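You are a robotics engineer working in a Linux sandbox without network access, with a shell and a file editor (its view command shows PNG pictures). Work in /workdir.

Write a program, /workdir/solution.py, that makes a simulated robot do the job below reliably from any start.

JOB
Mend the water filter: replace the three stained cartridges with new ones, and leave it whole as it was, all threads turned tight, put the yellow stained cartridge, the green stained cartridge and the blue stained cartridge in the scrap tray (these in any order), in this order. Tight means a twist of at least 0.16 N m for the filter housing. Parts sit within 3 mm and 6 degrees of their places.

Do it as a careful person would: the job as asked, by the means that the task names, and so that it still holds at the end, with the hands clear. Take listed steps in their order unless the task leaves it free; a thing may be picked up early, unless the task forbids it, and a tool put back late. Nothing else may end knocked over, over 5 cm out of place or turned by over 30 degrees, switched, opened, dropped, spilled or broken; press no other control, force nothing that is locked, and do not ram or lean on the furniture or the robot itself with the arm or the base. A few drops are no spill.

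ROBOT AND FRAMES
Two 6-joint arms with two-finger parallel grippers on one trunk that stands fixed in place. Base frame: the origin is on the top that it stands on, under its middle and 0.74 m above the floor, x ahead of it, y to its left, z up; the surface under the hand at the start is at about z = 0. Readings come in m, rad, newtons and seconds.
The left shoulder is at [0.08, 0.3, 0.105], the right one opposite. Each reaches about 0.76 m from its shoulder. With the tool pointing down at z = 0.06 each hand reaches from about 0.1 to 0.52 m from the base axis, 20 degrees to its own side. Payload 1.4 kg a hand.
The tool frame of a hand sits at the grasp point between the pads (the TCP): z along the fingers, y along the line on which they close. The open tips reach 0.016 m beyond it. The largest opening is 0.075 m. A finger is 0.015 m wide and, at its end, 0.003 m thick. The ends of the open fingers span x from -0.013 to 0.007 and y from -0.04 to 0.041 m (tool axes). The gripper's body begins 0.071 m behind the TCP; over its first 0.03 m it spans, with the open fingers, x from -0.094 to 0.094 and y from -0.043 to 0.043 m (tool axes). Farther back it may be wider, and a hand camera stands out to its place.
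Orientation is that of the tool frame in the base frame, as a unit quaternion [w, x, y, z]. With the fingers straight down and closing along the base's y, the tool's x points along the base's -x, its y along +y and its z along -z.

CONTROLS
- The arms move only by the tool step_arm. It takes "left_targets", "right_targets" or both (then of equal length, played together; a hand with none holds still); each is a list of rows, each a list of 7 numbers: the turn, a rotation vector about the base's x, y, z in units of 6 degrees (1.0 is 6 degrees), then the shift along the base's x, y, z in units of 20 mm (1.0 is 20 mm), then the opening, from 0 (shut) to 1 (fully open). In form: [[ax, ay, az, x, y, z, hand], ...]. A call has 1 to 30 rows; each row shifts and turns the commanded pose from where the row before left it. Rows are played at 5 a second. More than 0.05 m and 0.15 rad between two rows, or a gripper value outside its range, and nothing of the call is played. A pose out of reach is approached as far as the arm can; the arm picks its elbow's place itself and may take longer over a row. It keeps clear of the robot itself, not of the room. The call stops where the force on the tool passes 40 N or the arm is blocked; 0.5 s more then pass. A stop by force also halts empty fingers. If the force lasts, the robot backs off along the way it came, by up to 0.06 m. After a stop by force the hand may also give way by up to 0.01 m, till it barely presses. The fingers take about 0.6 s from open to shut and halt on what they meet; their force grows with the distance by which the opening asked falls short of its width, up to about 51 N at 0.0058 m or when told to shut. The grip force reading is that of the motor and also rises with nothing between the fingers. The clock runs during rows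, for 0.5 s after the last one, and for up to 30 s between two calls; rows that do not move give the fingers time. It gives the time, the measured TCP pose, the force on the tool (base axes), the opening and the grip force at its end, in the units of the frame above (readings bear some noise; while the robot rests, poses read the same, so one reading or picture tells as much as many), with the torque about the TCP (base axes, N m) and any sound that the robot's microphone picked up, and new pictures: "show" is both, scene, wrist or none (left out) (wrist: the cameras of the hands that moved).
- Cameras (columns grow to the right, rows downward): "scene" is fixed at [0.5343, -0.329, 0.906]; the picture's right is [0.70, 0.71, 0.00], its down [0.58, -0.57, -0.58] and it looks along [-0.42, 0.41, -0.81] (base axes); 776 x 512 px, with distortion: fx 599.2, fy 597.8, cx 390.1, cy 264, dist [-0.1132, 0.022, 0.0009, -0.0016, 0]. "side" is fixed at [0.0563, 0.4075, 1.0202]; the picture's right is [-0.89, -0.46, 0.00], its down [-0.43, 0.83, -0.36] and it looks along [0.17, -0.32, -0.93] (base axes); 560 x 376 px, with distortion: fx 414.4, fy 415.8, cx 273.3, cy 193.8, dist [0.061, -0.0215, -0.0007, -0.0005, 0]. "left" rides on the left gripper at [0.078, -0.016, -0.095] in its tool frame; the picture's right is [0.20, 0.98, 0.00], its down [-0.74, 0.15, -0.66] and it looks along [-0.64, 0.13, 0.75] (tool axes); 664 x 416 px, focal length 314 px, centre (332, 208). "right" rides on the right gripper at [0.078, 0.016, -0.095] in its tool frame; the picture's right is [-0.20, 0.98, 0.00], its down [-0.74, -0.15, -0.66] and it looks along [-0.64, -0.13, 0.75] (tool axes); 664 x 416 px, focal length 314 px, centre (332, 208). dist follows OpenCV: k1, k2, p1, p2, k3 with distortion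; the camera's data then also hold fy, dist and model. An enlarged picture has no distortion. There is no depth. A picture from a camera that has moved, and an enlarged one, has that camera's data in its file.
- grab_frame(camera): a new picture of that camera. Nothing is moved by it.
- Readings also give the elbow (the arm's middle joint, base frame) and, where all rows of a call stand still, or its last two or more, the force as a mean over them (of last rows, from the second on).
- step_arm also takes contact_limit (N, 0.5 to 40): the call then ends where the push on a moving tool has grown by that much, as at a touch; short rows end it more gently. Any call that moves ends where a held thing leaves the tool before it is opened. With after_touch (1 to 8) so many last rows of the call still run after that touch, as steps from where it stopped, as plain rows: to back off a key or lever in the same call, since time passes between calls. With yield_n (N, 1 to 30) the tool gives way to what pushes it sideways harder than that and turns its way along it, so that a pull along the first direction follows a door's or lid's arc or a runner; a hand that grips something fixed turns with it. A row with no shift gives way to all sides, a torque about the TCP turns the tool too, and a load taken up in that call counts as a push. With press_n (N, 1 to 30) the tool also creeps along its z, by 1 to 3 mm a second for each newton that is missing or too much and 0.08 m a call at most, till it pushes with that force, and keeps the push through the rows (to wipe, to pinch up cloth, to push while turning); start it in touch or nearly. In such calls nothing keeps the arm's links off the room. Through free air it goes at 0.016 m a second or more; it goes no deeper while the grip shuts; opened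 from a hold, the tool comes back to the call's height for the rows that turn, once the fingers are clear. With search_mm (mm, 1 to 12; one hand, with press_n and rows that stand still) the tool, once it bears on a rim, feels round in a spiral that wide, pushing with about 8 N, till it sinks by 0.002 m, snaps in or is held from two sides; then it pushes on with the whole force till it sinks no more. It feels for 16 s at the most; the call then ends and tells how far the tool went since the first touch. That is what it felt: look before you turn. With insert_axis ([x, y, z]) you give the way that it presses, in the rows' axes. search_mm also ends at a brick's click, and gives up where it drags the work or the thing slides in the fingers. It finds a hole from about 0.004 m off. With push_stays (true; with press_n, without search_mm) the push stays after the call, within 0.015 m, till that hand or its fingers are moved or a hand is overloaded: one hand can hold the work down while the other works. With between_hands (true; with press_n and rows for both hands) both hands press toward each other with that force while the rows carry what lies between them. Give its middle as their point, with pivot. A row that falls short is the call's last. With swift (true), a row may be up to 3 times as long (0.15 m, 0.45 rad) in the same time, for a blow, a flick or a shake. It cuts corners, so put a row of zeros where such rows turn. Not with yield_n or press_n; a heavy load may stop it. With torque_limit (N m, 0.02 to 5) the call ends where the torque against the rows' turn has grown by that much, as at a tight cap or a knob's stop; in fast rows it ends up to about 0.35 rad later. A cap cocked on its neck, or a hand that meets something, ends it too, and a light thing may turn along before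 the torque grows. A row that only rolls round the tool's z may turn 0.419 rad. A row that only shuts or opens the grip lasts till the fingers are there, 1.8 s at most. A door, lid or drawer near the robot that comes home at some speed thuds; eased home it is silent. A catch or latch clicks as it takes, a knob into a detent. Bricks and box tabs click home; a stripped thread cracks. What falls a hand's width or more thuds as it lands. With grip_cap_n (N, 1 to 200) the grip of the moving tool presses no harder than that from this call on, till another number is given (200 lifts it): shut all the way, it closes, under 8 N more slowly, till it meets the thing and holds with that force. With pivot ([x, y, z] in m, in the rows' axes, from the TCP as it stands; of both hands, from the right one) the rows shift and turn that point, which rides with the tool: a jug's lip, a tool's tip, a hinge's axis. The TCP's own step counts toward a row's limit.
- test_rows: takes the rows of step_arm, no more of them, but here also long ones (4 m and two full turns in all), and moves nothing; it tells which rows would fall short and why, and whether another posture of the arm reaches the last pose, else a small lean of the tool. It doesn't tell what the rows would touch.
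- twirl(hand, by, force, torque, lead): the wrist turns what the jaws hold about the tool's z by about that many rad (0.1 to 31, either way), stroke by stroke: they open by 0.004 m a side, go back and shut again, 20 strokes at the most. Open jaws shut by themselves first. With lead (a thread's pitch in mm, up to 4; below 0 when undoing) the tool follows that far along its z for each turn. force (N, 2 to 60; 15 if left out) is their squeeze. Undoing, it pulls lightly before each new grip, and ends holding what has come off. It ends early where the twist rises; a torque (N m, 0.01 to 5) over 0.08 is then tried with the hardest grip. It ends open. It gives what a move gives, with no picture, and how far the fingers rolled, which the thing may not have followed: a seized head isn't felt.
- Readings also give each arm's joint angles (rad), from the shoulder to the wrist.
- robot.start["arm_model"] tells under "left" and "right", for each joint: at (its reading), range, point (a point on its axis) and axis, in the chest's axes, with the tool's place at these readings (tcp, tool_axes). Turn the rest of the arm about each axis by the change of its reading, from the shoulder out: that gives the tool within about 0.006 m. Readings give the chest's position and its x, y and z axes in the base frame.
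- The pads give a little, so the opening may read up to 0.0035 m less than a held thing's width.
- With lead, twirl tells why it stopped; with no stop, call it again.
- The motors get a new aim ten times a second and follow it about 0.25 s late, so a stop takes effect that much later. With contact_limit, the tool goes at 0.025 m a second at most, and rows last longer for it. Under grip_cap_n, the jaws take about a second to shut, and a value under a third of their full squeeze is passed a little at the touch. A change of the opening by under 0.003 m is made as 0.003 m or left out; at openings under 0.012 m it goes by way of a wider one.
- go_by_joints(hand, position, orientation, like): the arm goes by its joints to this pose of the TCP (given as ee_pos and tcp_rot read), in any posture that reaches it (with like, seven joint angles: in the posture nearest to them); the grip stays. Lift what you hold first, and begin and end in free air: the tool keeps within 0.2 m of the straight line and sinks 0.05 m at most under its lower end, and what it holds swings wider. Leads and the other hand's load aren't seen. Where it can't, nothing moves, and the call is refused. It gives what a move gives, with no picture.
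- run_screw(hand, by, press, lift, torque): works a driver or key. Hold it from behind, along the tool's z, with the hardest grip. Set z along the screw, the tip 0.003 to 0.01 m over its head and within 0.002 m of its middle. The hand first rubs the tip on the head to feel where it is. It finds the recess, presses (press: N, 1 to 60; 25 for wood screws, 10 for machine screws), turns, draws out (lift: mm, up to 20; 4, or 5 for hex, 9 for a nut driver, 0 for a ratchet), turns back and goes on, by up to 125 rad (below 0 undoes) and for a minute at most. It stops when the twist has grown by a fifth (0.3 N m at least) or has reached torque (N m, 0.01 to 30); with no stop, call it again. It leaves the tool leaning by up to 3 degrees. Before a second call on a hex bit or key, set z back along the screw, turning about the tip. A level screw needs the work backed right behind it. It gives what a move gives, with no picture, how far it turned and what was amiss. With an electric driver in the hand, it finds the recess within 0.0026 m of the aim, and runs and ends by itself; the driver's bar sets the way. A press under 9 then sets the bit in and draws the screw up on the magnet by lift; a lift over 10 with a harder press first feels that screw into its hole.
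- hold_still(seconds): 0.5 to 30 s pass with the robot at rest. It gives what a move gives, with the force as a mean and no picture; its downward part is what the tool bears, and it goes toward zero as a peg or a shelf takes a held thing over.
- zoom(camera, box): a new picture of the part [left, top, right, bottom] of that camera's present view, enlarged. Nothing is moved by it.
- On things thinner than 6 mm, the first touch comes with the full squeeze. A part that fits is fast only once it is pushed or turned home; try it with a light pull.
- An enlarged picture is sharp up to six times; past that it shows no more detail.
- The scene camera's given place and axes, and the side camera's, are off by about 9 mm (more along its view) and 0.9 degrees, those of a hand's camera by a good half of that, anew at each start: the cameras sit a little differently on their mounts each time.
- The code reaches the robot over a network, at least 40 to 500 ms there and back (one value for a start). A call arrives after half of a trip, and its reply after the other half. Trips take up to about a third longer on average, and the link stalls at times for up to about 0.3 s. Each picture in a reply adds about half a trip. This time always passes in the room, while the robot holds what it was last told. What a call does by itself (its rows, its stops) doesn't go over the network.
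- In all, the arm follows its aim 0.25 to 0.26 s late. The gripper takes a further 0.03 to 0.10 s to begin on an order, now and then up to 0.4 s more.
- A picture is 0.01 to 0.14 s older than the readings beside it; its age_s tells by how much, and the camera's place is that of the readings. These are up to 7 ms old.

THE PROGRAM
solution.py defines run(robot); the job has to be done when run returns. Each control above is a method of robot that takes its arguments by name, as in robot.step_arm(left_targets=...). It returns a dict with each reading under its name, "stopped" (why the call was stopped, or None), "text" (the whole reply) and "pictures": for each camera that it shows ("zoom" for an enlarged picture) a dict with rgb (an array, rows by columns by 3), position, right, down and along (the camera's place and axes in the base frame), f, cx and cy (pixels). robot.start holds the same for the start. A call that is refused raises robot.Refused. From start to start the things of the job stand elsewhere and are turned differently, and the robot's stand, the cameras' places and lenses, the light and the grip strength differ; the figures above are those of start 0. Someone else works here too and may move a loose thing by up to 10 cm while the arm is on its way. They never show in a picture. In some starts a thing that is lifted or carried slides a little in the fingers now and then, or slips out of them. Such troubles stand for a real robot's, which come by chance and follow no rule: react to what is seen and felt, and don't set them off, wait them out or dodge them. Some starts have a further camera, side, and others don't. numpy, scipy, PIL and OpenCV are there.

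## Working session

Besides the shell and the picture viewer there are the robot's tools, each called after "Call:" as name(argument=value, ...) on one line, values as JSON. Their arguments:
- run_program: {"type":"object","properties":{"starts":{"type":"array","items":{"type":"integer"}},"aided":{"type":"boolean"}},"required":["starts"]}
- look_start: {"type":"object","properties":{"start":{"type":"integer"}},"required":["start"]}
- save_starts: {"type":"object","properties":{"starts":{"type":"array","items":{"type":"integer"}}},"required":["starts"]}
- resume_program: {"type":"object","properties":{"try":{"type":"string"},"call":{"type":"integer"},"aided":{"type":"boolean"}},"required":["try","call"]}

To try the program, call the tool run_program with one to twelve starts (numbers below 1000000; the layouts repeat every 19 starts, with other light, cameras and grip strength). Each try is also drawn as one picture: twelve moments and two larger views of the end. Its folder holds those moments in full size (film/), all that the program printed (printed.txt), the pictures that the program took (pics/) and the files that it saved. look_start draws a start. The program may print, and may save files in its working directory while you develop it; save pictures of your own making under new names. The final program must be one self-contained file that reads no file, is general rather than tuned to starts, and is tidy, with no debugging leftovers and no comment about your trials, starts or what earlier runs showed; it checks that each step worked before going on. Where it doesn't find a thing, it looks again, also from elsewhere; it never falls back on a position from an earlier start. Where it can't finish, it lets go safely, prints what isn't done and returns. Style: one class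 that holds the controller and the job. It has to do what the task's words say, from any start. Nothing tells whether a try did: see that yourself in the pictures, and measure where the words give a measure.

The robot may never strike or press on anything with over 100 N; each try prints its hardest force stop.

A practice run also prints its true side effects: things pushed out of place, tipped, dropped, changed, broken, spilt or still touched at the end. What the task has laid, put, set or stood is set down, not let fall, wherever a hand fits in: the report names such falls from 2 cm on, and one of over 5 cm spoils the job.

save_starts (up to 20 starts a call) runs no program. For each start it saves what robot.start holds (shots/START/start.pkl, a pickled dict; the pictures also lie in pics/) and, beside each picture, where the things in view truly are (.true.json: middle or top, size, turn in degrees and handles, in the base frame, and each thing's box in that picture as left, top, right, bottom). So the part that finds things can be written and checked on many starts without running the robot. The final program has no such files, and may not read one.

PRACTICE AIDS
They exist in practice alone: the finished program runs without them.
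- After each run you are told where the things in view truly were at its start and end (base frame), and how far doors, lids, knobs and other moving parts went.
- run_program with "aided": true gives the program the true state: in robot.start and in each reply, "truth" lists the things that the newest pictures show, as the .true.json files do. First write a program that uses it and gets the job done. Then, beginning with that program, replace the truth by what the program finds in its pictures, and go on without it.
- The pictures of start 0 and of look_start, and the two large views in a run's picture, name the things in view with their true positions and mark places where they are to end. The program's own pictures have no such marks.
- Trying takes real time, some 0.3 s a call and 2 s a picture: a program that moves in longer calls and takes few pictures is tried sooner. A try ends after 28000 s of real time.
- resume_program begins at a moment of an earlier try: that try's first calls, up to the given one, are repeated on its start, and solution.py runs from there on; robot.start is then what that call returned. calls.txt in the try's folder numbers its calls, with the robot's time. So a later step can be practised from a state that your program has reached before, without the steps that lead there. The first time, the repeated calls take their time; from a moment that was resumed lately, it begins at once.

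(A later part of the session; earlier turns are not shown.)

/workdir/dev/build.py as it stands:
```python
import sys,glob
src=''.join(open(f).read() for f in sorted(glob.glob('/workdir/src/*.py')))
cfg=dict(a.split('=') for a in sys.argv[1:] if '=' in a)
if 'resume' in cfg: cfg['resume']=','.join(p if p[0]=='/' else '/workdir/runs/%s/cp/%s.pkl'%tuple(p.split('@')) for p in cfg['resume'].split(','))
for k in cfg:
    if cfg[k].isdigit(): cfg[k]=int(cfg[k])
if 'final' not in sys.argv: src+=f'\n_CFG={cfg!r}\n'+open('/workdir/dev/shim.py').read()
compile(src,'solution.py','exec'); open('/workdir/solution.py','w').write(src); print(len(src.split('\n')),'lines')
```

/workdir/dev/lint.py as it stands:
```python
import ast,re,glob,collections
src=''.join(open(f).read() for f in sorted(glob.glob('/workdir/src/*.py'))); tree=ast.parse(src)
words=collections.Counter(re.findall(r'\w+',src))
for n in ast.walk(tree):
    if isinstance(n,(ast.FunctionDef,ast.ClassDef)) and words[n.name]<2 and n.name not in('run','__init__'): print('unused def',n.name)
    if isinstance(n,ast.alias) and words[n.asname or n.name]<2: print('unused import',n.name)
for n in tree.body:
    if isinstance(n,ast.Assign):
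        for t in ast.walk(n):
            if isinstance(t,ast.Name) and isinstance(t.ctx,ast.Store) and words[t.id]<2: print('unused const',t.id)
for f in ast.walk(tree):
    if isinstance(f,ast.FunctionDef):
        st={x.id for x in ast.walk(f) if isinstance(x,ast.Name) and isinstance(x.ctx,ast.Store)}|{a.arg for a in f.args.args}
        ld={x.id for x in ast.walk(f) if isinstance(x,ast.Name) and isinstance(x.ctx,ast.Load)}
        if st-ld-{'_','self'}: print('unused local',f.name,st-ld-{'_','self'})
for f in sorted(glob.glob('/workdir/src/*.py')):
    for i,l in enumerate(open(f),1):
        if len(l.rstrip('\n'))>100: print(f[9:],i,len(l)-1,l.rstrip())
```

Call:
run_program(starts=[206,217,218,219,220,221,222,223,224,225,226,227], aided=true)

```text
start 206: the program ran to its end; ended at 1794 s after 901 calls; force stops 0; side effects: none; picture: runs/059_start206/film.png
truly, at the start (base frame, m): filter cartridge middle [0.442, -0.309, 0.048], turned 11.0 degrees; filter cartridge middle [0.279, -0.364, 0.048], turned 22.0 degrees; filter cartridge middle [0.239, -0.214, 0.048], turned 28.0 degrees; filter housing middle [0.345, 0.037, 0.093], turned -90.0 degrees; filter housing middle [0.345, -0.058, 0.093], turned -90.0 degrees; filter housing middle [0.345, -0.153, 0.093], turned -90.0 degrees; stained cartridge middle [0.345, 0.037, 0.082], turned -90.0 degrees; stained cartridge middle [0.345, -0.058, 0.082], turned -90.0 degrees; stained cartridge middle [0.345, -0.153, 0.082], turned -90.0 degrees; filter scrap top [0.295, 0.215, 0.004], turned -90.0 degrees; leaflet middle [0.557, 0.245, 0.133], turned -84.0 degrees; scrap tray middle [0.295, 0.215, 0.02], turned -90.0 degrees; filter base middle [0.345, -0.085, 0.085], turned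 -90.0 degrees; limiter ring middle [0.205, -0.635, 0.005], turned -90.0 degrees; swivel spout middle [0.345, -0.713, 0.052], turned 0.0 degrees; spout rest middle [0.345, -0.713, 0.023], turned 0.0 degrees
truly, at the end (base frame, m): filter cartridge middle [0.344, 0.038, 0.082], turned 66.0 degrees; filter cartridge middle [0.343, -0.058, 0.082], turned 98.0 degrees; filter cartridge middle [0.343, -0.153, 0.082], turned -14.0 degrees; filter housing middle [0.344, 0.038, 0.093], turned 78.0 degrees; filter housing middle [0.344, -0.057, 0.093], turned 133.0 degrees; filter housing middle [0.343, -0.152, 0.093], turned 105.0 degrees; stained cartridge middle [0.276, 0.187, 0.052], turned 170.0 degrees; stained cartridge middle [0.317, 0.251, 0.052], turned 10.0 degrees; stained cartridge middle [0.245, 0.249, 0.052], turned 70.0 degrees; filter scrap top [0.295, 0.215, 0.004], turned -90.0 degrees; limiter ring middle [0.205, -0.635, 0.005], turned -90.0 degrees; glide ring middle [0.205, -0.725, 0.004], turned -90.0 degrees; swivel spout middle [0.345, -0.713, 0.052], turned 0.0 degrees; spout rest middle [0.345, -0.713, 0.023], turned 0.0 degrees; foot ring middle [0.205, -0.825, 0.006], turned -90.0 degrees; scrap tray middle [0.295, 0.215, 0.02], turned -90.0 degrees
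Setback: the right arm was stopped in row 7 (right hand): the held thing left the tool; the commanded pose is now the measured one.
Setback: the right arm was stopped in row 15 (right hand): the held thing left the tool; the commanded pose is now the measured one.
The job is done.

start 217: the program ran to its end; ended at 1555 s after 729 calls; force stops 0; side effects: none; picture: runs/059_start217/film.png
truly, at the start (base frame, m): filter cartridge middle [0.224, -0.22, 0.048], turned -95.0 degrees; filter cartridge middle [0.191, -0.374, 0.048], turned 135.0 degrees; filter cartridge middle [0.164, -0.136, 0.048], turned 55.0 degrees; filter housing middle [0.345, 0.087, 0.093], turned -90.0 degrees; filter housing middle [0.345, -0.008, 0.093], turned -90.0 degrees; filter housing middle [0.345, -0.103, 0.093], turned -90.0 degrees; stained cartridge middle [0.345, 0.087, 0.082], turned -90.0 degrees; stained cartridge middle [0.345, -0.008, 0.082], turned -90.0 degrees; stained cartridge middle [0.345, -0.103, 0.082], turned -90.0 degrees; filter scrap top [0.295, 0.265, 0.004], turned -90.0 degrees; scrap tray middle [0.295, 0.265, 0.02], turned -90.0 degrees; leaflet middle [0.541, 0.184, 0.133], turned -96.0 degrees; filter base middle [0.345, -0.035, 0.085], turned -90.0 degrees; limiter ring middle [0.205, -0.585, 0.005], turned -90.0 degrees; swivel spout middle [0.345, -0.663, 0.052], turned 0.0 degrees; spout rest middle [0.345, -0.663, 0.023], turned 0.0 degrees
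truly, at the end (base frame, m): filter cartridge middle [0.345, 0.087, 0.082], turned -82.0 degrees; filter cartridge middle [0.344, -0.007, 0.082], turned -87.0 degrees; filter cartridge middle [0.344, -0.102, 0.082], turned 64.0 degrees; filter housing middle [0.345, 0.087, 0.093], turned 166.0 degrees; filter housing middle [0.345, -0.008, 0.093], turned 142.0 degrees; filter housing middle [0.345, -0.103, 0.093], turned 102.0 degrees; stained cartridge middle [0.285, 0.23, 0.052], turned -95.0 degrees; stained cartridge middle [0.333, 0.303, 0.052], turned -61.0 degrees; stained cartridge middle [0.247, 0.298, 0.052], turned -11.0 degrees; filter scrap top [0.295, 0.265, 0.004], turned -90.0 degrees; limiter ring middle [0.205, -0.585, 0.005], turned -90.0 degrees; glide ring middle [0.205, -0.675, 0.004], turned -90.0 degrees; swivel spout middle [0.345, -0.663, 0.052], turned 0.0 degrees; spout rest middle [0.345, -0.663, 0.023], turned 0.0 degrees; foot ring middle [0.205, -0.775, 0.006], turned -90.0 degrees; scrap tray middle [0.295, 0.265, 0.02], turned -90.0 degrees
The job is done.

start 218: the program ran to its end; ended at 1522 s after 693 calls; force stops 0; side effects: none; picture: runs/059_start218/film.png
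truly, at the start (base frame, m): filter cartridge middle [0.347, -0.213, 0.048], turned -71.0 degrees; filter cartridge middle [0.202, -0.018, 0.048], turned 49.0 degrees; filter cartridge middle [0.224, -0.187, 0.048], turned -90.0 degrees; filter housing middle [0.395, 0.187, 0.093], turned -90.0 degrees; filter housing middle [0.395, 0.092, 0.093], turned -90.0 degrees; filter housing middle [0.395, -0.003, 0.093], turned -90.0 degrees; stained cartridge middle [0.395, 0.187, 0.082], turned -90.0 degrees; stained cartridge middle [0.395, 0.092, 0.082], turned -90.0 degrees; stained cartridge middle [0.395, -0.003, 0.082], turned -90.0 degrees; filter scrap top [0.345, 0.365, 0.004], turned -90.0 degrees; scrap tray middle [0.345, 0.365, 0.02], turned -90.0 degrees; leaflet middle [0.577, 0.256, 0.133], turned -92.0 degrees; filter base middle [0.395, 0.065, 0.085], turned -90.0 degrees; limiter ring middle [0.255, -0.485, 0.005], turned -90.0 degrees; swivel spout middle [0.395, -0.563, 0.052], turned 0.0 degrees; spout rest middle [0.395, -0.563, 0.023], turned 0.0 degrees
truly, at the end (base frame, m): filter cartridge middle [0.395, 0.187, 0.082], turned -94.0 degrees; filter cartridge middle [0.395, 0.092, 0.082], turned 51.0 degrees; filter cartridge middle [0.395, -0.003, 0.082], turned -88.0 degrees; filter housing middle [0.395, 0.187, 0.093], turned 137.0 degrees; filter housing middle [0.395, 0.092, 0.093], turned 152.0 degrees; filter housing middle [0.394, -0.003, 0.093], turned 99.0 degrees; stained cartridge middle [0.33, 0.332, 0.052], turned -14.0 degrees; stained cartridge middle [0.388, 0.405, 0.052], turned 4.0 degrees; stained cartridge middle [0.297, 0.402, 0.052], turned -83.0 degrees; filter scrap top [0.345, 0.365, 0.004], turned -90.0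 degrees; limiter ring middle [0.255, -0.485, 0.005], turned -90.0 degrees; glide ring middle [0.255, -0.575, 0.004], turned -90.0 degrees; foot ring middle [0.255, -0.675, 0.006], turned -90.0 degrees; swivel spout middle [0.395, -0.563, 0.052], turned 0.0 degrees; scrap tray middle [0.345, 0.365, 0.02], turned -90.0 degrees; spout rest middle [0.395, -0.563, 0.023], turned 0.0 degrees
The job is done.

start 219: the program ran to its end; ended at 1859 s after 833 calls; force stops 0; side effects: none; picture: runs/059_start219/film.png
truly, at the start (base frame, m): filter cartridge middle [0.21, -0.417, 0.048], turned 87.0 degrees; filter cartridge middle [0.192, -0.266, 0.048], turned 19.0 degrees; filter cartridge middle [0.214, -0.118, 0.048], turned 94.0 degrees; filter housing middle [0.345, 0.037, 0.093], turned -90.0 degrees; filter housing middle [0.345, -0.058, 0.093], turned -90.0 degrees; filter housing middle [0.346, -0.153, 0.093], turned -90.0 degrees; stained cartridge middle [0.345, 0.037, 0.082], turned -90.0 degrees; stained cartridge middle [0.346, -0.058, 0.082], turned -90.0 degrees; stained cartridge middle [0.346, -0.153, 0.082], turned -90.0 degrees; filter scrap top [0.295, 0.215, 0.004], turned -90.0 degrees; scrap tray middle [0.295, 0.215, 0.02], turned -90.0 degrees; leaflet middle [0.526, 0.168, 0.133], turned -91.0 degrees; filter base middle [0.345, -0.085, 0.085], turned -90.0 degrees; limiter ring middle [0.205, -0.635, 0.005], turned -90.0 degrees; swivel spout middle [0.345, -0.713, 0.052], turned 0.0 degrees; spout rest middle [0.345, -0.713, 0.023], turned 0.0 degrees
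truly, at the end (base frame, m): filter cartridge middle [0.344, 0.037, 0.082], turned -145.0 degrees; filter cartridge middle [0.344, -0.059, 0.082], turned 107.0 degrees; filter cartridge middle [0.344, -0.153, 0.082], turned -6.0 degrees; filter housing middle [0.344, 0.037, 0.093], turned 141.0 degrees; filter housing middle [0.345, -0.058, 0.093], turned 136.0 degrees; filter housing middle [0.345, -0.153, 0.093], turned 91.0 degrees; stained cartridge middle [0.281, 0.181, 0.052], turned -76.0 degrees; stained cartridge middle [0.335, 0.252, 0.052], turned -129.0 degrees; stained cartridge middle [0.246, 0.252, 0.052], turned -152.0 degrees; filter scrap top [0.295, 0.215, 0.004], turned -90.0 degrees; limiter ring middle [0.205, -0.635, 0.005], turned -90.0 degrees; glide ring middle [0.205, -0.725, 0.004], turned -90.0 degrees; swivel spout middle [0.345, -0.713, 0.052], turned 0.0 degrees; spout rest middle [0.345, -0.713, 0.023], turned 0.0 degrees; scrap tray middle [0.295, 0.215, 0.02], turned -90.0 degrees; foot ring middle [0.205, -0.825, 0.006], turned -90.0 degrees
The job is done.

start 220: the program ran to its end; ended at 1574 s after 716 calls; force stops 0; side effects: none; picture: runs/059_start220/film.png
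truly, at the start (base frame, m): filter cartridge middle [0.283, -0.064, 0.048], turned -170.0 degrees; filter cartridge middle [0.236, 0.07, 0.048], turned 144.0 degrees; filter cartridge middle [0.217, -0.226, 0.048], turned 37.0 degrees; filter housing middle [0.395, 0.187, 0.093], turned -90.0 degrees; filter housing middle [0.395, 0.092, 0.093], turned -90.0 degrees; filter housing middle [0.395, -0.003, 0.093], turned -90.0 degrees; stained cartridge middle [0.395, 0.187, 0.082], turned -90.0 degrees; stained cartridge middle [0.395, 0.092, 0.082], turned -90.0 degrees; stained cartridge middle [0.395, -0.003, 0.082], turned -90.0 degrees; filter scrap top [0.345, 0.365, 0.004], turned -90.0 degrees; scrap tray middle [0.345, 0.365, 0.02], turned -90.0 degrees; leaflet middle [0.606, 0.371, 0.133], turned -86.0 degrees; filter base middle [0.395, 0.065, 0.085], turned -90.0 degrees; limiter ring middle [0.255, -0.485, 0.005], turned -90.0 degrees; swivel spout middle [0.395, -0.563, 0.052], turned 0.0 degrees; spout rest middle [0.395, -0.563, 0.023], turned 0.0 degrees
truly, at the end (base frame, m): filter cartridge middle [0.395, 0.187, 0.082], turned 135.0 degrees; filter cartridge middle [0.394, 0.092, 0.082], turned 140.0 degrees; filter cartridge middle [0.395, -0.002, 0.082], turned 62.0 degrees; filter housing middle [0.395, 0.187, 0.093], turned 149.0 degrees; filter housing middle [0.395, 0.092, 0.093], turned 139.0 degrees; filter housing middle [0.395, -0.003, 0.093], turned -69.0 degrees; stained cartridge middle [0.317, 0.327, 0.052], turned -85.0 degrees; stained cartridge middle [0.385, 0.402, 0.052], turned -33.0 degrees; stained cartridge middle [0.293, 0.402, 0.052], turned 6.0 degrees; filter scrap top [0.345, 0.365, 0.004], turned -90.0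 degrees; limiter ring middle [0.255, -0.485, 0.005], turned -90.0 degrees; glide ring middle [0.255, -0.575, 0.004], turned -90.0 degrees; foot ring middle [0.255, -0.675, 0.006], turned -90.0 degrees; swivel spout middle [0.395, -0.563, 0.052], turned 0.0 degrees; scrap tray middle [0.345, 0.365, 0.02], turned -90.0 degrees; spout rest middle [0.395, -0.563, 0.023], turned 0.0 degrees
The job is done.

start 221: the program ran to its end; ended at 1552 s after 690 calls; force stops 0; side effects: none; picture: runs/059_start221/film.png
truly, at the start (base frame, m): filter cartridge middle [0.144, -0.183, 0.048], turned -75.0 degrees; filter cartridge middle [0.237, 0.015, 0.048], turned 72.0 degrees; filter cartridge middle [0.161, 0.008, 0.048], turned 129.0 degrees; filter housing middle [0.345, 0.137, 0.093], turned -90.0 degrees; filter housing middle [0.345, 0.042, 0.093], turned -90.0 degrees; filter housing middle [0.345, -0.053, 0.093], turned -90.0 degrees; stained cartridge middle [0.345, 0.137, 0.082], turned -90.0 degrees; stained cartridge middle [0.345, 0.042, 0.082], turned -90.0 degrees; stained cartridge middle [0.345, -0.053, 0.082], turned -90.0 degrees; filter scrap top [0.295, 0.315, 0.004], turned -90.0 degrees; leaflet middle [0.546, 0.262, 0.133], turned -89.0 degrees; scrap tray middle [0.295, 0.315, 0.02], turned -90.0 degrees; filter base middle [0.345, 0.015, 0.085], turned -90.0 degrees; limiter ring middle [0.205, -0.535, 0.005], turned -90.0 degrees; swivel spout middle [0.345, -0.613, 0.052], turned 0.0 degrees; spout rest middle [0.345, -0.613, 0.023], turned 0.0 degrees
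truly, at the end (base frame, m): filter cartridge middle [0.345, 0.137, 0.082], turned -17.0 degrees; filter cartridge middle [0.344, 0.043, 0.082], turned 62.0 degrees; filter cartridge middle [0.344, -0.053, 0.082], turned 121.0 degrees; filter housing middle [0.344, 0.138, 0.093], turned 118.0 degrees; filter housing middle [0.345, 0.043, 0.093], turned 139.0 degrees; filter housing middle [0.345, -0.052, 0.093], turned 76.0 degrees; stained cartridge middle [0.279, 0.281, 0.052], turned -143.0 degrees; stained cartridge middle [0.357, 0.355, 0.052], turned -37.0 degrees; stained cartridge middle [0.246, 0.354, 0.052], turned 9.0 degrees; filter scrap top [0.295, 0.315, 0.004], turned -90.0 degrees; limiter ring middle [0.205, -0.535, 0.005], turned -90.0 degrees; glide ring middle [0.205, -0.625, 0.004], turned -90.0 degrees; swivel spout middle [0.345, -0.613, 0.052], turned 0.0 degrees; foot ring middle [0.205, -0.725, 0.006], turned -90.0 degrees; spout rest middle [0.345, -0.613, 0.023], turned 0.0 degrees; scrap tray middle [0.295, 0.315, 0.02], turned -90.0 degrees
The job is done.

start 222: the program ran to its end; ended at 1716 s after 827 calls; force stops 0; side effects: none; picture: runs/059_start222/film.png
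truly, at the start (base frame, m): filter cartridge middle [0.234, -0.297, 0.048], turned -32.0 degrees; filter cartridge middle [0.172, -0.185, 0.048], turned 75.0 degrees; filter cartridge middle [0.217, 0.022, 0.048], turned 79.0 degrees; filter housing middle [0.345, 0.087, 0.093], turned -90.0 degrees; filter housing middle [0.345, -0.008, 0.093], turned -90.0 degrees; filter housing middle [0.345, -0.103, 0.093], turned -90.0 degrees; stained cartridge middle [0.345, 0.087, 0.082], turned -90.0 degrees; stained cartridge middle [0.345, -0.008, 0.082], turned -90.0 degrees; stained cartridge middle [0.345, -0.103, 0.082], turned -90.0 degrees; filter scrap top [0.295, 0.265, 0.004], turned -90.0 degrees; scrap tray middle [0.295, 0.265, 0.02], turned -90.0 degrees; leaflet middle [0.567, 0.181, 0.133], turned -91.0 degrees; filter base middle [0.345, -0.035, 0.085], turned -90.0 degrees; limiter ring middle [0.205, -0.585, 0.005], turned -90.0 degrees; swivel spout middle [0.345, -0.663, 0.052], turned 0.0 degrees; spout rest middle [0.345, -0.663, 0.023], turned 0.0 degrees
truly, at the end (base frame, m): filter cartridge middle [0.345, 0.088, 0.082], turned 59.0 degrees; filter cartridge middle [0.345, -0.008, 0.082], turned 122.0 degrees; filter cartridge middle [0.344, -0.102, 0.082], turned 87.0 degrees; filter housing middle [0.345, 0.088, 0.093], turned 115.0 degrees; filter housing middle [0.345, -0.007, 0.093], turned 123.0 degrees; filter housing middle [0.345, -0.102, 0.093], turned -16.0 degrees; stained cartridge middle [0.279, 0.232, 0.052], turned 33.0 degrees; stained cartridge middle [0.336, 0.302, 0.052], turned -7.0 degrees; stained cartridge middle [0.248, 0.301, 0.052], turned 0.0 degrees; filter scrap top [0.295, 0.265, 0.004], turned -90.0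 degrees; limiter ring middle [0.205, -0.585, 0.005], turned -90.0 degrees; glide ring middle [0.205, -0.675, 0.004], turned -90.0 degrees; swivel spout middle [0.345, -0.663, 0.052], turned 0.0 degrees; spout rest middle [0.345, -0.663, 0.023], turned 0.0 degrees; foot ring middle [0.205, -0.775, 0.006], turned -90.0 degrees; scrap tray middle [0.295, 0.265, 0.02], turned -90.0 degrees
Setback: the left arm was stopped in row 7 (left hand): the held thing left the tool; the commanded pose is now the measured one.
The job is done.

start 223: the program ran to its end; ended at 1616 s after 694 calls; force stops 0; side effects: none; picture: runs/059_start223/film.png
truly, at the start (base frame, m): filter cartridge middle [0.006, -0.116, 0.048], turned 17.0 degrees; filter cartridge middle [0.109, 0.07, 0.048], turned 139.0 degrees; filter cartridge middle [0.208, 0.075, 0.048], turned -64.0 degrees; filter housing middle [0.341, 0.065, 0.093], turned -135.0 degrees; filter housing middle [0.274, -0.002, 0.093], turned -135.0 degrees; filter housing middle [0.206, -0.069, 0.093], turned -135.0 degrees; stained cartridge middle [0.341, 0.065, 0.082], turned -135.0 degrees; stained cartridge middle [0.274, -0.002, 0.082], turned -135.0 degrees; stained cartridge middle [0.206, -0.069, 0.082], turned -135.0 degrees; filter scrap top [0.431, 0.226, 0.004], turned -135.0 degrees; scrap tray middle [0.431, 0.226, 0.02], turned -135.0 degrees; filter base middle [0.255, -0.021, 0.085], turned -135.0 degrees; leaflet middle [0.583, -0.024, 0.133], turned -135.0 degrees
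truly, at the end (base frame, m): filter cartridge middle [0.342, 0.061, 0.082], turned -32.0 degrees; filter cartridge middle [0.274, -0.005, 0.082], turned 63.0 degrees; filter cartridge middle [0.206, -0.072, 0.082], turned -114.0 degrees; filter housing middle [0.342, 0.062, 0.093], turned 94.0 degrees; filter housing middle [0.274, -0.005, 0.093], turned 117.0 degrees; filter housing middle [0.206, -0.071, 0.093], turned 132.0 degrees; stained cartridge middle [0.39, 0.217, 0.052], turned -3.0 degrees; stained cartridge middle [0.475, 0.224, 0.052], turned -35.0 degrees; stained cartridge middle [0.423, 0.289, 0.052], turned -22.0 degrees; filter scrap top [0.432, 0.226, 0.004], turned -135.0 degrees; swivel spout middle [-0.19, -0.465, 0.052], turned -45.0 degrees; spout rest middle [-0.189, -0.465, 0.023], turned -45.0 degrees
truly, parts that move: third window handle turns from 0 (shut) to 90 (open) degrees: 0 at the start, 0 to 0 on the way, 0 at the end
Setback: the left arm finds no clear way.
Setback: the housing of the green station is still on its thread.
The job is done.

start 224: the program ran to its end; ended at 1706 s after 823 calls; force stops 0; side effects: none; picture: runs/059_start224/film.png
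truly, at the start (base frame, m): filter cartridge middle [0.357, -0.311, 0.048], turned 134.0 degrees; filter cartridge middle [0.281, -0.319, 0.048], turned 117.0 degrees; filter cartridge middle [0.182, -0.075, 0.048], turned -156.0 degrees; filter housing middle [0.395, 0.187, 0.093], turned -90.0 degrees; filter housing middle [0.395, 0.092, 0.093], turned -90.0 degrees; filter housing middle [0.395, -0.003, 0.093], turned -90.0 degrees; stained cartridge middle [0.395, 0.187, 0.082], turned -90.0 degrees; stained cartridge middle [0.395, 0.092, 0.082], turned -90.0 degrees; stained cartridge middle [0.395, -0.003, 0.082], turned -90.0 degrees; filter scrap top [0.345, 0.365, 0.004], turned -90.0 degrees; scrap tray middle [0.345, 0.365, 0.02], turned -90.0 degrees; leaflet middle [0.596, 0.269, 0.133], turned -98.0 degrees; filter base middle [0.395, 0.065, 0.085], turned -90.0 degrees; limiter ring middle [0.255, -0.485, 0.005], turned -90.0 degrees; swivel spout middle [0.395, -0.563, 0.052], turned 0.0 degrees; spout rest middle [0.395, -0.563, 0.023], turned 0.0 degrees
truly, at the end (base frame, m): filter cartridge middle [0.395, 0.187, 0.082], turned -129.0 degrees; filter cartridge middle [0.395, 0.092, 0.082], turned 151.0 degrees; filter cartridge middle [0.395, -0.002, 0.082], turned -139.0 degrees; filter housing middle [0.395, 0.187, 0.093], turned 111.0 degrees; filter housing middle [0.395, 0.092, 0.093], turned 124.0 degrees; filter housing middle [0.395, -0.003, 0.093], turned 82.0 degrees; stained cartridge middle [0.329, 0.335, 0.052], turned -16.0 degrees; stained cartridge middle [0.373, 0.402, 0.052], turned -21.0 degrees; stained cartridge middle [0.292, 0.404, 0.052], turned 25.0 degrees; filter scrap top [0.345, 0.365, 0.004], turned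 -90.0 degrees; limiter ring middle [0.255, -0.485, 0.005], turned -90.0 degrees; glide ring middle [0.255, -0.575, 0.004], turned -90.0 degrees; foot ring middle [0.255, -0.675, 0.006], turned -90.0 degrees; swivel spout middle [0.395, -0.563, 0.052], turned 0.0 degrees; scrap tray middle [0.345, 0.365, 0.02], turned -90.0 degrees; spout rest middle [0.395, -0.563, 0.023], turned 0.0 degrees
The job is done.

start 225: the program ran to its end; ended at 1730 s after 786 calls; force stops 0; side effects: none; picture: runs/059_start225/film.png
truly, at the start (base frame, m): filter cartridge middle [0.442, -0.309, 0.048], turned 11.0 degrees; filter cartridge middle [0.279, -0.364, 0.048], turned 22.0 degrees; filter cartridge middle [0.239, -0.214, 0.048], turned 28.0 degrees; filter housing middle [0.345, 0.037, 0.093], turned -90.0 degrees; filter housing middle [0.345, -0.058, 0.093], turned -90.0 degrees; filter housing middle [0.346, -0.153, 0.093], turned -90.0 degrees; stained cartridge middle [0.345, 0.037, 0.082], turned -87.0 degrees; stained cartridge middle [0.345, -0.058, 0.082], turned -90.0 degrees; stained cartridge middle [0.345, -0.153, 0.082], turned -90.0 degrees; filter scrap top [0.295, 0.215, 0.004], turned -90.0 degrees; leaflet middle [0.557, 0.245, 0.133], turned -84.0 degrees; scrap tray middle [0.295, 0.215, 0.02], turned -90.0 degrees; filter base middle [0.345, -0.085, 0.085], turned -90.0 degrees; limiter ring middle [0.205, -0.635, 0.005], turned -90.0 degrees; swivel spout middle [0.345, -0.713, 0.052], turned 0.0 degrees; spout rest middle [0.345, -0.713, 0.023], turned 0.0 degrees
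truly, at the end (base frame, m): filter cartridge middle [0.344, 0.038, 0.082], turned 75.0 degrees; filter cartridge middle [0.344, -0.057, 0.082], turned 104.0 degrees; filter cartridge middle [0.345, -0.152, 0.082], turned 38.0 degrees; filter housing middle [0.344, 0.038, 0.093], turned 120.0 degrees; filter housing middle [0.345, -0.057, 0.093], turned -167.0 degrees; filter housing middle [0.345, -0.152, 0.093], turned 91.0 degrees; stained cartridge middle [0.266, 0.18, 0.052], turned -85.0 degrees; stained cartridge middle [0.33, 0.253, 0.052], turned 66.0 degrees; stained cartridge middle [0.248, 0.253, 0.052], turned 49.0 degrees; filter scrap top [0.295, 0.215, 0.004], turned -90.0 degrees; limiter ring middle [0.205, -0.635, 0.005], turned -90.0 degrees; glide ring middle [0.205, -0.725, 0.004], turned -90.0 degrees; swivel spout middle [0.345, -0.713, 0.052], turned 0.0 degrees; spout rest middle [0.345, -0.713, 0.023], turned 0.0 degrees; foot ring middle [0.205, -0.825, 0.006], turned -90.0 degrees; scrap tray middle [0.295, 0.215, 0.02], turned -90.0 degrees
The job is done.

start 226: the program ran to its end; ended at 1495 s after 678 calls; force stops 0; side effects: none; picture: runs/059_start226/film.png
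truly, at the start (base frame, m): filter cartridge middle [0.239, 0.11, 0.048], turned 77.0 degrees; filter cartridge middle [0.39, -0.245, 0.048], turned -142.0 degrees; filter cartridge middle [0.231, -0.206, 0.048], turned 94.0 degrees; filter housing middle [0.395, 0.187, 0.093], turned -90.0 degrees; filter housing middle [0.395, 0.092, 0.093], turned -90.0 degrees; filter housing middle [0.395, -0.003, 0.093], turned -90.0 degrees; stained cartridge middle [0.395, 0.187, 0.082], turned -90.0 degrees; stained cartridge middle [0.395, 0.092, 0.082], turned -90.0 degrees; stained cartridge middle [0.395, -0.003, 0.082], turned -90.0 degrees; filter scrap top [0.345, 0.365, 0.004], turned -90.0 degrees; scrap tray middle [0.345, 0.365, 0.02], turned -90.0 degrees; leaflet middle [0.588, 0.286, 0.133], turned -89.0 degrees; filter base middle [0.395, 0.065, 0.085], turned -90.0 degrees; swivel spout middle [0.395, -0.563, 0.052], turned 0.0 degrees; spout rest middle [0.395, -0.563, 0.023], turned 0.0 degrees
truly, at the end (base frame, m): filter cartridge middle [0.395, 0.187, 0.082], turned 79.0 degrees; filter cartridge middle [0.394, 0.092, 0.082], turned -150.0 degrees; filter cartridge middle [0.394, -0.003, 0.082], turned 96.0 degrees; filter housing middle [0.395, 0.187, 0.093], turned 119.0 degrees; filter housing middle [0.394, 0.092, 0.093], turned 137.0 degrees; filter housing middle [0.394, -0.003, 0.093], turned -101.0 degrees; stained cartridge middle [0.31, 0.329, 0.052], turned -88.0 degrees; stained cartridge middle [0.373, 0.403, 0.052], turned -16.0 degrees; stained cartridge middle [0.292, 0.401, 0.052], turned -14.0 degrees; filter scrap top [0.345, 0.365, 0.004], turned -90.0 degrees; glide ring middle [0.255, -0.575, 0.004], turned -90.0 degrees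; foot ring middle [0.255, -0.675, 0.006], turned -90.0 degrees; swivel spout middle [0.395, -0.563, 0.052], turned 0.0 degrees; spout rest middle [0.395, -0.563, 0.023], turned 0.0 degrees; scrap tray middle [0.345, 0.365, 0.02], turned -90.0 degrees
The job is done.

start 227: the program ran to its end; ended at 1711 s after 709 calls; force stops 0; side effects: none; picture: runs/059_start227/film.png
truly, at the start (base frame, m): filter cartridge middle [0.062, -0.134, 0.048], turned 23.0 degrees; filter cartridge middle [0.207, -0.192, 0.048], turned 156.0 degrees; filter cartridge middle [0.272, -0.337, 0.048], turned 136.0 degrees; filter housing middle [0.295, 0.137, 0.093], turned -90.0 degrees; filter housing middle [0.295, 0.042, 0.093], turned -90.0 degrees; filter housing middle [0.295, -0.053, 0.093], turned -90.0 degrees; stained cartridge middle [0.295, 0.137, 0.082], turned -90.0 degrees; stained cartridge middle [0.295, 0.042, 0.082], turned -90.0 degrees; stained cartridge middle [0.295, -0.053, 0.082], turned -90.0 degrees; filter scrap top [0.245, 0.315, 0.004], turned -90.0 degrees; leaflet middle [0.508, 0.291, 0.133], turned -91.0 degrees; scrap tray middle [0.245, 0.315, 0.02], turned -90.0 degrees; filter base middle [0.295, 0.015, 0.085], turned -90.0 degrees; swivel spout middle [0.295, -0.613, 0.052], turned 0.0 degrees; spout rest middle [0.295, -0.613, 0.023], turned 0.0 degrees; limiter ring middle [0.155, -0.535, 0.005], turned -90.0 degrees
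truly, at the end (base frame, m): filter cartridge middle [0.294, 0.138, 0.082], turned 106.0 degrees; filter cartridge middle [0.294, 0.043, 0.082], turned -130.0 degrees; filter cartridge middle [0.295, -0.052, 0.082], turned -165.0 degrees; filter housing middle [0.295, 0.137, 0.093], turned 120.0 degrees; filter housing middle [0.295, 0.042, 0.093], turned 132.0 degrees; filter housing middle [0.295, -0.053, 0.093], turned 84.0 degrees; stained cartridge middle [0.303, 0.285, 0.052], turned -5.0 degrees; stained cartridge middle [0.26, 0.351, 0.052], turned -24.0 degrees; stained cartridge middle [0.191, 0.352, 0.052], turned 40.0 degrees; filter scrap top [0.245, 0.315, 0.004], turned -90.0 degrees; limiter ring middle [0.155, -0.535, 0.005], turned -90.0 degrees; glide ring middle [0.155, -0.625, 0.004], turned -90.0 degrees; swivel spout middle [0.295, -0.613, 0.052], turned 0.0 degrees; spout rest middle [0.295, -0.613, 0.023], turned 0.0 degrees; foot ring middle [0.155, -0.725, 0.006], turned -90.0 degrees; scrap tray middle [0.245, 0.315, 0.02], turned -90.0 degrees
The job is done.
```

```bash
cd /workdir; cp -r src dev/src_054; for d in runs/059_start*; do echo "$d wiggles $(grep -c '> wiggle' $d/log.txt) inserts $(grep -c '> insert' $d/log.txt) lineups $(grep -c '= lined up' $d/log.txt) noside $(grep -c 'NO SIDE' $d/log.txt) twist $(grep '= stop True' $d/log.txt | sed -E 's/.*M=\[ *([-0-9.]+) +([-0-9.]+) +([-0-9.]+) *\].*/\3/' | tr '\n' ' ')"; done; grep -n -B14 -A3 PRINT runs/059_start223/log.txt | cut -c1-190 | head -60
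```

```text
runs/059_start206 wiggles 1 inserts 6 lineups 6 noside 0 twist 98. 109. 78. 
runs/059_start217 wiggles 1 inserts 6 lineups 6 noside 0 twist 71. 80. 82. 
runs/059_start218 wiggles 0 inserts 6 lineups 6 noside 1 twist 73. 118. 89. 
runs/059_start219 wiggles 0 inserts 6 lineups 6 noside 0 twist 69. 82. 95. 
runs/059_start220 wiggles 0 inserts 6 lineups 6 noside 0 twist -97. 87. 70. 90. 
runs/059_start221 wiggles 1 inserts 6 lineups 6 noside 1 twist 95. 73. 92. 
runs/059_start222 wiggles 1 inserts 6 lineups 7 noside 0 twist -86. 109. 68. 82. 
runs/059_start223 wiggles 2 inserts 6 lineups 6 noside 0 twist 78. 74. 81. 
runs/059_start224 wiggles 0 inserts 6 lineups 6 noside 0 twist 84. 107. 109. 
runs/059_start225 wiggles 1 inserts 6 lineups 6 noside 0 twist 97. 98. 94. 
runs/059_start226 wiggles 0 inserts 6 lineups 6 noside 0 twist -92. 92. 94. 78. 
runs/059_start227 wiggles 2 inserts 6 lineups 6 noside 1 twist 104. 69. 68. 
81-  66    fit n1 w0 edges 96 share 0.79 score 1.00 d=[-0.4  4.7  1.3] cam [ 0.  -0.  -0.4] [-0.1  0.   0. ]
82-  66    findings [(0.79, [116.0, 72.0, 49.0])]
83-  66    = the new green cartridge table seated False foot [116.2  71.9   1.4] tilt 0.1 hd -108 TRUE [109.  70.  48.] tilt 0 yaw 139.0 d=[7.2 1.9 0.9]
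84-  66   = the new green cartridge table seated False foot [116.2  71.9   1.4] tilt 0.1 hd -108 TRUE [109.  70.  48.] tilt 0 yaw 139.0 d=[7.2 1.9 0.9]
85-  66  > seek left the new yellow cartridge
86-  68   travel r [ 157.7 -504.9  226.7] az -66 tilt 24 e=[-0.6  0.2  1.1] clr -13
87-  68    travel l [-119.1  -23.4  148. ] az -61 tilt 23 e=[281.1 535.   87.2] clr 31
88-  68    FAR F=[ 0.1  1.3 -1.3] M=[10. -2.  6.] gap=75.1 gf=0 q [-1.14 -0.31  1.66  1.34  1.57 -0.01] cmd [-1.15 -0.32  1.65  1.36  1.55 -0.02] route [[1.41, 0.39, 1.25, 1.41, 1.55, -0.18]
89-right_finger_force: 0.0
90-right_joint angles: [-1.14, -0.312, 0.0, 1.669, 1.339, 1.569, 0.0]
91-right_elbow: [0.035, -0.2451, 0.3559]
92-right joints allow a turn about the tool's z of: [2.269, -2.269]
93-chest position: [0.0001, -0.0002, 0.105]
94-chest axes: [[1.0, 0.0, 0.0], [0.0, 1.0, 0.0], [0.0, 0.0, 1.0]]
95:  68 PRINT Setback: the left arm finds no clear way.
96-  68 > free_hands
97-  68 ---- t=154 real=152 cpu=21
98-  68 > unscrew the housing of the blue station
--
583- 388  > pick right the housing of the green station part[52.5  0.  90.9]
584- 388   > seek right the housing of the green station .
585- 389    travel r [281.6 -78.3 201.5] az 86 tilt 16 e=[2.5 2.5 4.5] clr 34
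586- 390      fit n5 w0 edges 191 share 0.85 score 0.92 d=[ 0.1 -0.5  0. ] cam [-0.   0.   1.4] [0.1 0.  0. ]
587- 390     = filter True [280.5  -6.   34. ] 44.8
588- 390     fit n1 w0 edges 87 share 0.85 score 0.96 d=[-2.4 -3.9  1.4] cam [ 0.1  0.2 -0. ] [ 0. -0. -0.]
589- 390    = the housing of the green station station seated True foot [280.6  -6.   40.1] tilt 0.2 hd -17 off [ 0.1 -0.   6.1] TRUE [274.  -2.  99.] tilt 0 yaw 113.0 d=[ 6.7 -4.   0.1]
590- 391   travel r [280.9  -6.1 200.1] az 58 tilt 30 e=[-0.3 -0.2  0.6] clr 30
591- 392    fit n1 w0 edges 46 share 0.84 score 1.00 d=[-0.7  1.2  0. ] cam [ 0.  -0.1  0.1] [ 0. -0. -0.]
592- 392   = check [-0.7  1.2  0. ]  TRUE [274.  -2.  99.] tilt 0 yaw 113.0 d=[ 6.1 -2.8  0.1]
593- 393   line r [280.2  -4.9 145.1] e=[-0.2  0.7  0.7] er=[0.2 0.  0.4] F=[1.8 5.1 2.7] M=[-5.  0. -5.] gap=75.1 gf=0
594- 394   = grip F=[1.2 5.6 1.9] M=[-20. -11. -10.] gap=57.1 gf=23
595- 395   line r [280.5  -4.5 156.3] e=[  0.3  -0.3 -11.8] er=[-0.9  0.6  0.5] F=[-3.6 -2.1 -7.8] M=[ -3. -35.   4.] gap=57.1 gf=22
596- 396   line r [280.5  -4.5 161.3] e=[  0.4  -2.5 -16. ] er=[-1.3  0.8 -0.4] F=[  0.1  -0.1 -10.3] M=[27. 21.  8.] gap=57.1 gf=23
597: 396 PRINT Setback: the housing of the green station is still on its thread.
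598- 396 > free_hands
599- 398 ---- t=911 real=879 cpu=48
600- 398 > tighten the housing of the green station
--
1042- 692     travel l [371.3 193.  156.5] az 26 tilt 9 e=[0.4 0.3 3.5] clr 46
1043- 693      fit n1 w0 edges 56 share 0.44 score 0.60 d=[-1.3 -1.7  0.3] cam [ 0.   0.  -0.1] [-0. -0.  0.]
1044- 693      fit n1 w0 edges 57 share 0.45 score 0.60 d=[-1.  -1.5  0.6] cam [ 0.   0.  -0.2] [-0.  0.  0.]
1045- 693      fit n1 w0 edges 8 share 0.10 score 0.52 d=[ 2.8 -0.3  0.2] cam [-0. -0. -0.] [-0.  0. -0.]
1046- 693      fit n1 w1 edges 17 share 0.15 score 0.58 d=[-14.2 -17.6  -5.2] cam [ 0.1 -0.   0. ] [ 0. -0. -0.]
1047- 693      fit n1 w0 edges 21 share 0.18 score 0.56 d=[4.2 4.3 8.6] cam [-0.  -0.   0.1] [ 0. -0.  0.]
1048- 693      fit n1 w1 edges 18 share 0.15 score 0.66 d=[-3.4 -0.5  6.1] cam [0. 0. 0.] [ 0. -0.  0.]
1049- 693      fit n1 w0 edges 18 share 0.14 score 0.52 d=[-10.6  -2.3  -0.1] cam [0. 0. 0.] [ 0. -0. -0.]
1050- 693      fit n1 w1 edges 56 share 0.44 score 0.61 d=[-30.8 -21.4   0.5] cam [ 0.1  0.1 -0.2] [-0. -0.  0.]
1051- 693      findings [(0.27, [395.0, 212.0, 53.0]), (0.27, [395.0, 212.0, 52.0]), (0, None), (0, None), (0.27, [395.0, 212.0, 52.0])]
1052- 693      = the yellow stained cartridge tray seated False foot [395.1 212.    4.6] tilt 0.0 hd -66 TRUE [390. 217.  52.] tilt 0 yaw -3.0 d=[ 5.2 -5.   0.1]
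1053- 693     = the yellow stained cartridge tray seated False foot [395.1 212.    4.6] tilt 0.0 hd -66 TRUE [390. 217.  52.] tilt 0 yaw -3.0 d=[ 5.2 -5.   0.1]
1054- 693 ---- t=1609 real=1448 cpu=81
1055- 694 travel l [162.1 511.2 232.3] az 64 tilt 27 e=[-1.6 -2.3  2.2] clr 89
1056: 694 PRINT The job is done.
```

```bash
cd /workdir; sed -n 548,583p runs/059_start223/log.txt | grep -v " fit n" | cut -c1-200; echo ======; n=$(grep -n '> wiggle' runs/059_start222/log.txt | cut -d: -f1); sed -n "$((n-22)),$((n+36))p" runs/059_start222/log.txt | grep -v " fit n" | cut -c1-190
```

```text
 370   = check [0.4 0.8 0. ]  TRUE [218. 153.  59.] tilt 0 yaw 132.0 d=[ 7.2 -2.4  0.3]
 371   line r [225.3 150.6 105.3] e=[-0.7  0.3  0.5] er=[ 0.  -0.1  0.3] F=[1.3 5.  1.9] M=[-7. -4. -8.] gap=75.1 gf=0
 372   = grip F=[ 1.3  5.6 -0.6] M=[ -7.  -4. -10.] gap=57.1 gf=23
 373   line r [224.9 149.8 165.3] e=[-0.9 -3.1 -2.7] er=[-0.5  0.4  0.1] F=[-4.  -7.6 -5.2] M=[  3. -12.   1.] gap=57.1 gf=23
 374   = load None grip [-1.4 -0.3 -0.8] tilt 30.0 -0.0 TRUE [217. 150. 116.] tilt 1 yaw 132.0 d=[ 7.8 -2.   2. ]
 374  > insert right
 375   travel r [ 230.9 -171.3  195.9] az 40 tilt 22 e=[-0.2  0.1 -5.6] clr 22
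 376   = load None grip [-1.6 -0.4 -0.4] tilt 30.0 -0.2 TRUE [ 220. -172.  147.] tilt 9 yaw 94.0 d=[ 5.9 -3.4 -1.2]
 376   = filter True [279.5  -5.6  34. ] 45.0
 377   travel r [278.6  -6.4 244.8] az 60 tilt 30 e=[-0.4 -0.6 -2.1] clr 13
 381    line r [278.6  -6.4 154.8] e=[ 0.8 -0.9 -0.2] er=[-0.2  0.3 -0. ] F=[1.9 4.4 0.9] M=[ -8.   6. -10.] gap=57.1 gf=23
 382    = load None grip [-1.6 -0.4 -0.4] tilt 30.0 -0.2 TRUE [274.  -4. 110.] tilt 0 yaw 114.0 d=[ 6.6 -2.2 -0.2]
 382    = filter False [279.5  -5.6  34. ] 45.0
 382   = lined up [ 0.8 -0.9 10.5]
 383   line r [278.6  -6.4 138.8] e=[0.4 1.1 9.9] er=[ 1.1 -0.7  0.2] F=[2.4 1.5 3.9] M=[-4. 18. -1.] gap=57.1 gf=23
 383   > wiggle right . .
 384   > release right rec part[279.5  -5.6  40.3] station
 386    line r [278.6  -6.4 204.2] e=[ 1.6 -0.3  0.5] er=[ 0.3 -0.3 -0.1] F=[-2.8 -2.9 -3.3] M=[  1. -10.  -4.] gap=75.1 gf=0
 386    > seek right the housing of the green station .
 387     travel r [212.5 -49.2 192.6] az 62 tilt 9 e=[-0.6  1.   1.3] clr 26
 388      = filter True [279.6  -4.7  34. ] 45.4
 388     = the housing of the green station station seated False foot [282.1  -0.8  38.7] tilt 1.6 hd -124 off [2.4 3.9 4.7] TRUE [274.  -2.  99.] tilt 0 yaw 113.0 d=[ 7.1 -0.2 -1.3]
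 388 ---- t=893 real=868 cpu=47
 388 > transfer the housing of the green station station
 388  = plan (0.68,right,part[52.5  0.  90.9],part[279.6  -4.7  40.3])
 388  > pick right the housing of the green station part[52.5  0.  90.9]
======
 268   = filter True [346.3  -7.6  34. ] 90.0
 269   travel l [ 346.8 -103.9  242.4] az -60 tilt 40 e=[ 4.4  5.4 -0.6] clr 12
 273    line l [ 346.8 -104.   152.3] e=[0.7 3.3 2.1] er=[ 0.1 -0.  -0.1] F=[ 3.9 -6.5  0.7] M=[5. 4. 1.] gap=56.8 gf=25
 274    = load None grip [-1.3  0.2 -3.8] tilt 40.2 0.6 TRUE [ 348. -100.  113.] tilt 1 yaw -14.0 d=[-1.1  0.6 -0.9]
 274    = filter False [346.3  -7.6  34. ] 90.0
 278    line l [ 346.8 -104.   152.3] e=[-1.5 -1.3  0.7] er=[ 0.1  0.1 -0. ] F=[ 4.2 -6.2  1.1] M=[6. 0. 6.] gap=56.8 gf=25
 279    = load None grip [-1.3  0.2 -3.8] tilt 40.2 0.6 TRUE [ 346. -104.  111.] tilt 1 yaw -14.0 d=[-1.1 -0.1 -0.3]
 279    = filter False [346.3  -7.6  34. ] 90.0
 280    line l [ 346.8 -104.   152.3] e=[ 0.8 -0.8 -0.4] er=[-0.2  0.1 -0.1] F=[ 2.3 -5.8  2.8] M=[9. 3. 8.] gap=56.8 gf=24
 281    = load None grip [-1.3  0.2 -3.8] tilt 40.2 0.6 TRUE [ 348. -104.  110.] tilt 1 yaw -14.0 d=[-0.9  0.7 -0.4]
 281    = filter False [346.3  -7.6  34. ] 90.0
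 281   = lined up [ 0.8 -0.8 10.3]
 282   line l [ 346.8 -104.   136.3] e=[ 1.  -1.1 10.2] er=[-1.2 -0.6 -0.1] F=[ 2.6 -5.3  4.1] M=[16. 22.  6.] gap=56.8 gf=25
 282   > wiggle left . .
 284   line l [ 346.8 -104.   247.3] e=[-1.6  3.8 -0.6] er=[0.3 0.3 0.2] F=[-4.1  6.1 -6.3] M=[-11.  -2.  -5.] gap=56.8 gf=24
 285   travel l [238.  -12.3 157.6] az -23 tilt 37 e=[-3.4 -0.5 -8.5] clr 43
 286   = load None grip [-2.3  0.2 -2.6] tilt 41.9 0.3 TRUE [230. -10. 106.] tilt 6 yaw 25.0 d=[ 0.6 -0.3  0.9]
 286   = filter True [345.5  -8.1  34. ] 89.9
 287   travel l [ 345.1 -103.2  242.6] az -60 tilt 42 e=[-3.9  0.6 -1.3] clr 12
 291    line l [ 345.1 -103.2  152.5] e=[-1.2 -0.7  0.4] er=[ 0.2 -0.2 -0.2] F=[ 3.9 -5.6  2.1] M=[ 9.  3. 10.] gap=56.8 gf=25
 292    = load None grip [-2.3  0.2 -2.6] tilt 41.9 0.3 TRUE [ 343. -103.  111.] tilt 1 yaw -14.0 d=[ 0.9 -1.  -0.6]
 292    = filter False [345.5  -8.1  34. ] 89.9
 293    line l [ 345.1 -103.2  152.5] e=[ 0.8 -0.7 -1.1] er=[-0.4  0.  -0. ] F=[ 3.2 -6.   0.6] M=[7. 5. 9.] gap=56.8 gf=25
 294    = load None grip [-2.3  0.2 -2.6] tilt 41.9 0.3 TRUE [ 346. -102.  110.] tilt 1 yaw -13.0 d=[ 0.1 -1.4 -1.1]
 294    = filter False [345.5  -8.1  34. ] 89.9
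 294   = lined up [ 0.8 -0.7  9.6]
 295   line l [ 345.1 -103.2  136.5] e=[-2.2 -0.7  7.5] er=[-0.5 -0.2 -0.3] F=[ 2.4 -3.5  1.5] M=[ 2. 10. -2.] gap=56.8 gf=25
 295   > release left rec part[ 345.3 -103.1   40.3] station
 297    line l [ 345.1 -103.2  201.8] e=[ 0.1 -1.4  3.4] er=[-0.7 -0.9  0. ] F=[-3.3  4.7 -3.6] M=[-9.  0. -2.] gap=74.9 gf=0
 297    > seek left the housing of the blue station .
 298     travel l [255.3  -5.2 154. ] az -50 tilt 10 e=[ 2.4 -3.5  3.9] clr 25
 299      = filter True [345.7  -8.3  34. ] 89.8
 299     = the housing of the blue station station seated True foot [ 345.  -102.9   40.1] tilt 0.1 hd -83 off [-0.4  0.3  6.1] TRUE [ 345. -103.   99.] tilt 0 yaw -14.0 d=[-0.  -0.1  0.1]
 299 ---- t=594 real=663 cpu=42
 299 > tighten the housing of the blue station
 299  > seek left the housing of the blue station .
 300   travel l [286.2  22.  179.1] az -60 tilt 11 e=[ 0.9 -1.2  0.5] clr 21
 301    = filter True [345.8  -7.3  34. ] 90.1
```

```bash
cd /workdir; python dev/build.py final; python dev/lint.py; tail -8 solution.py; awk 'length>100' solution.py | wc -l
```

```text
2002 lines
        left = self.not_done()
        print(f"Not done: {'; '.join(left)}." if left else 'The job is done.')


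def run(robot):
    mender = FilterMender(robot)
    mender.attempt(mender.begin)
    mender.work()
0
```

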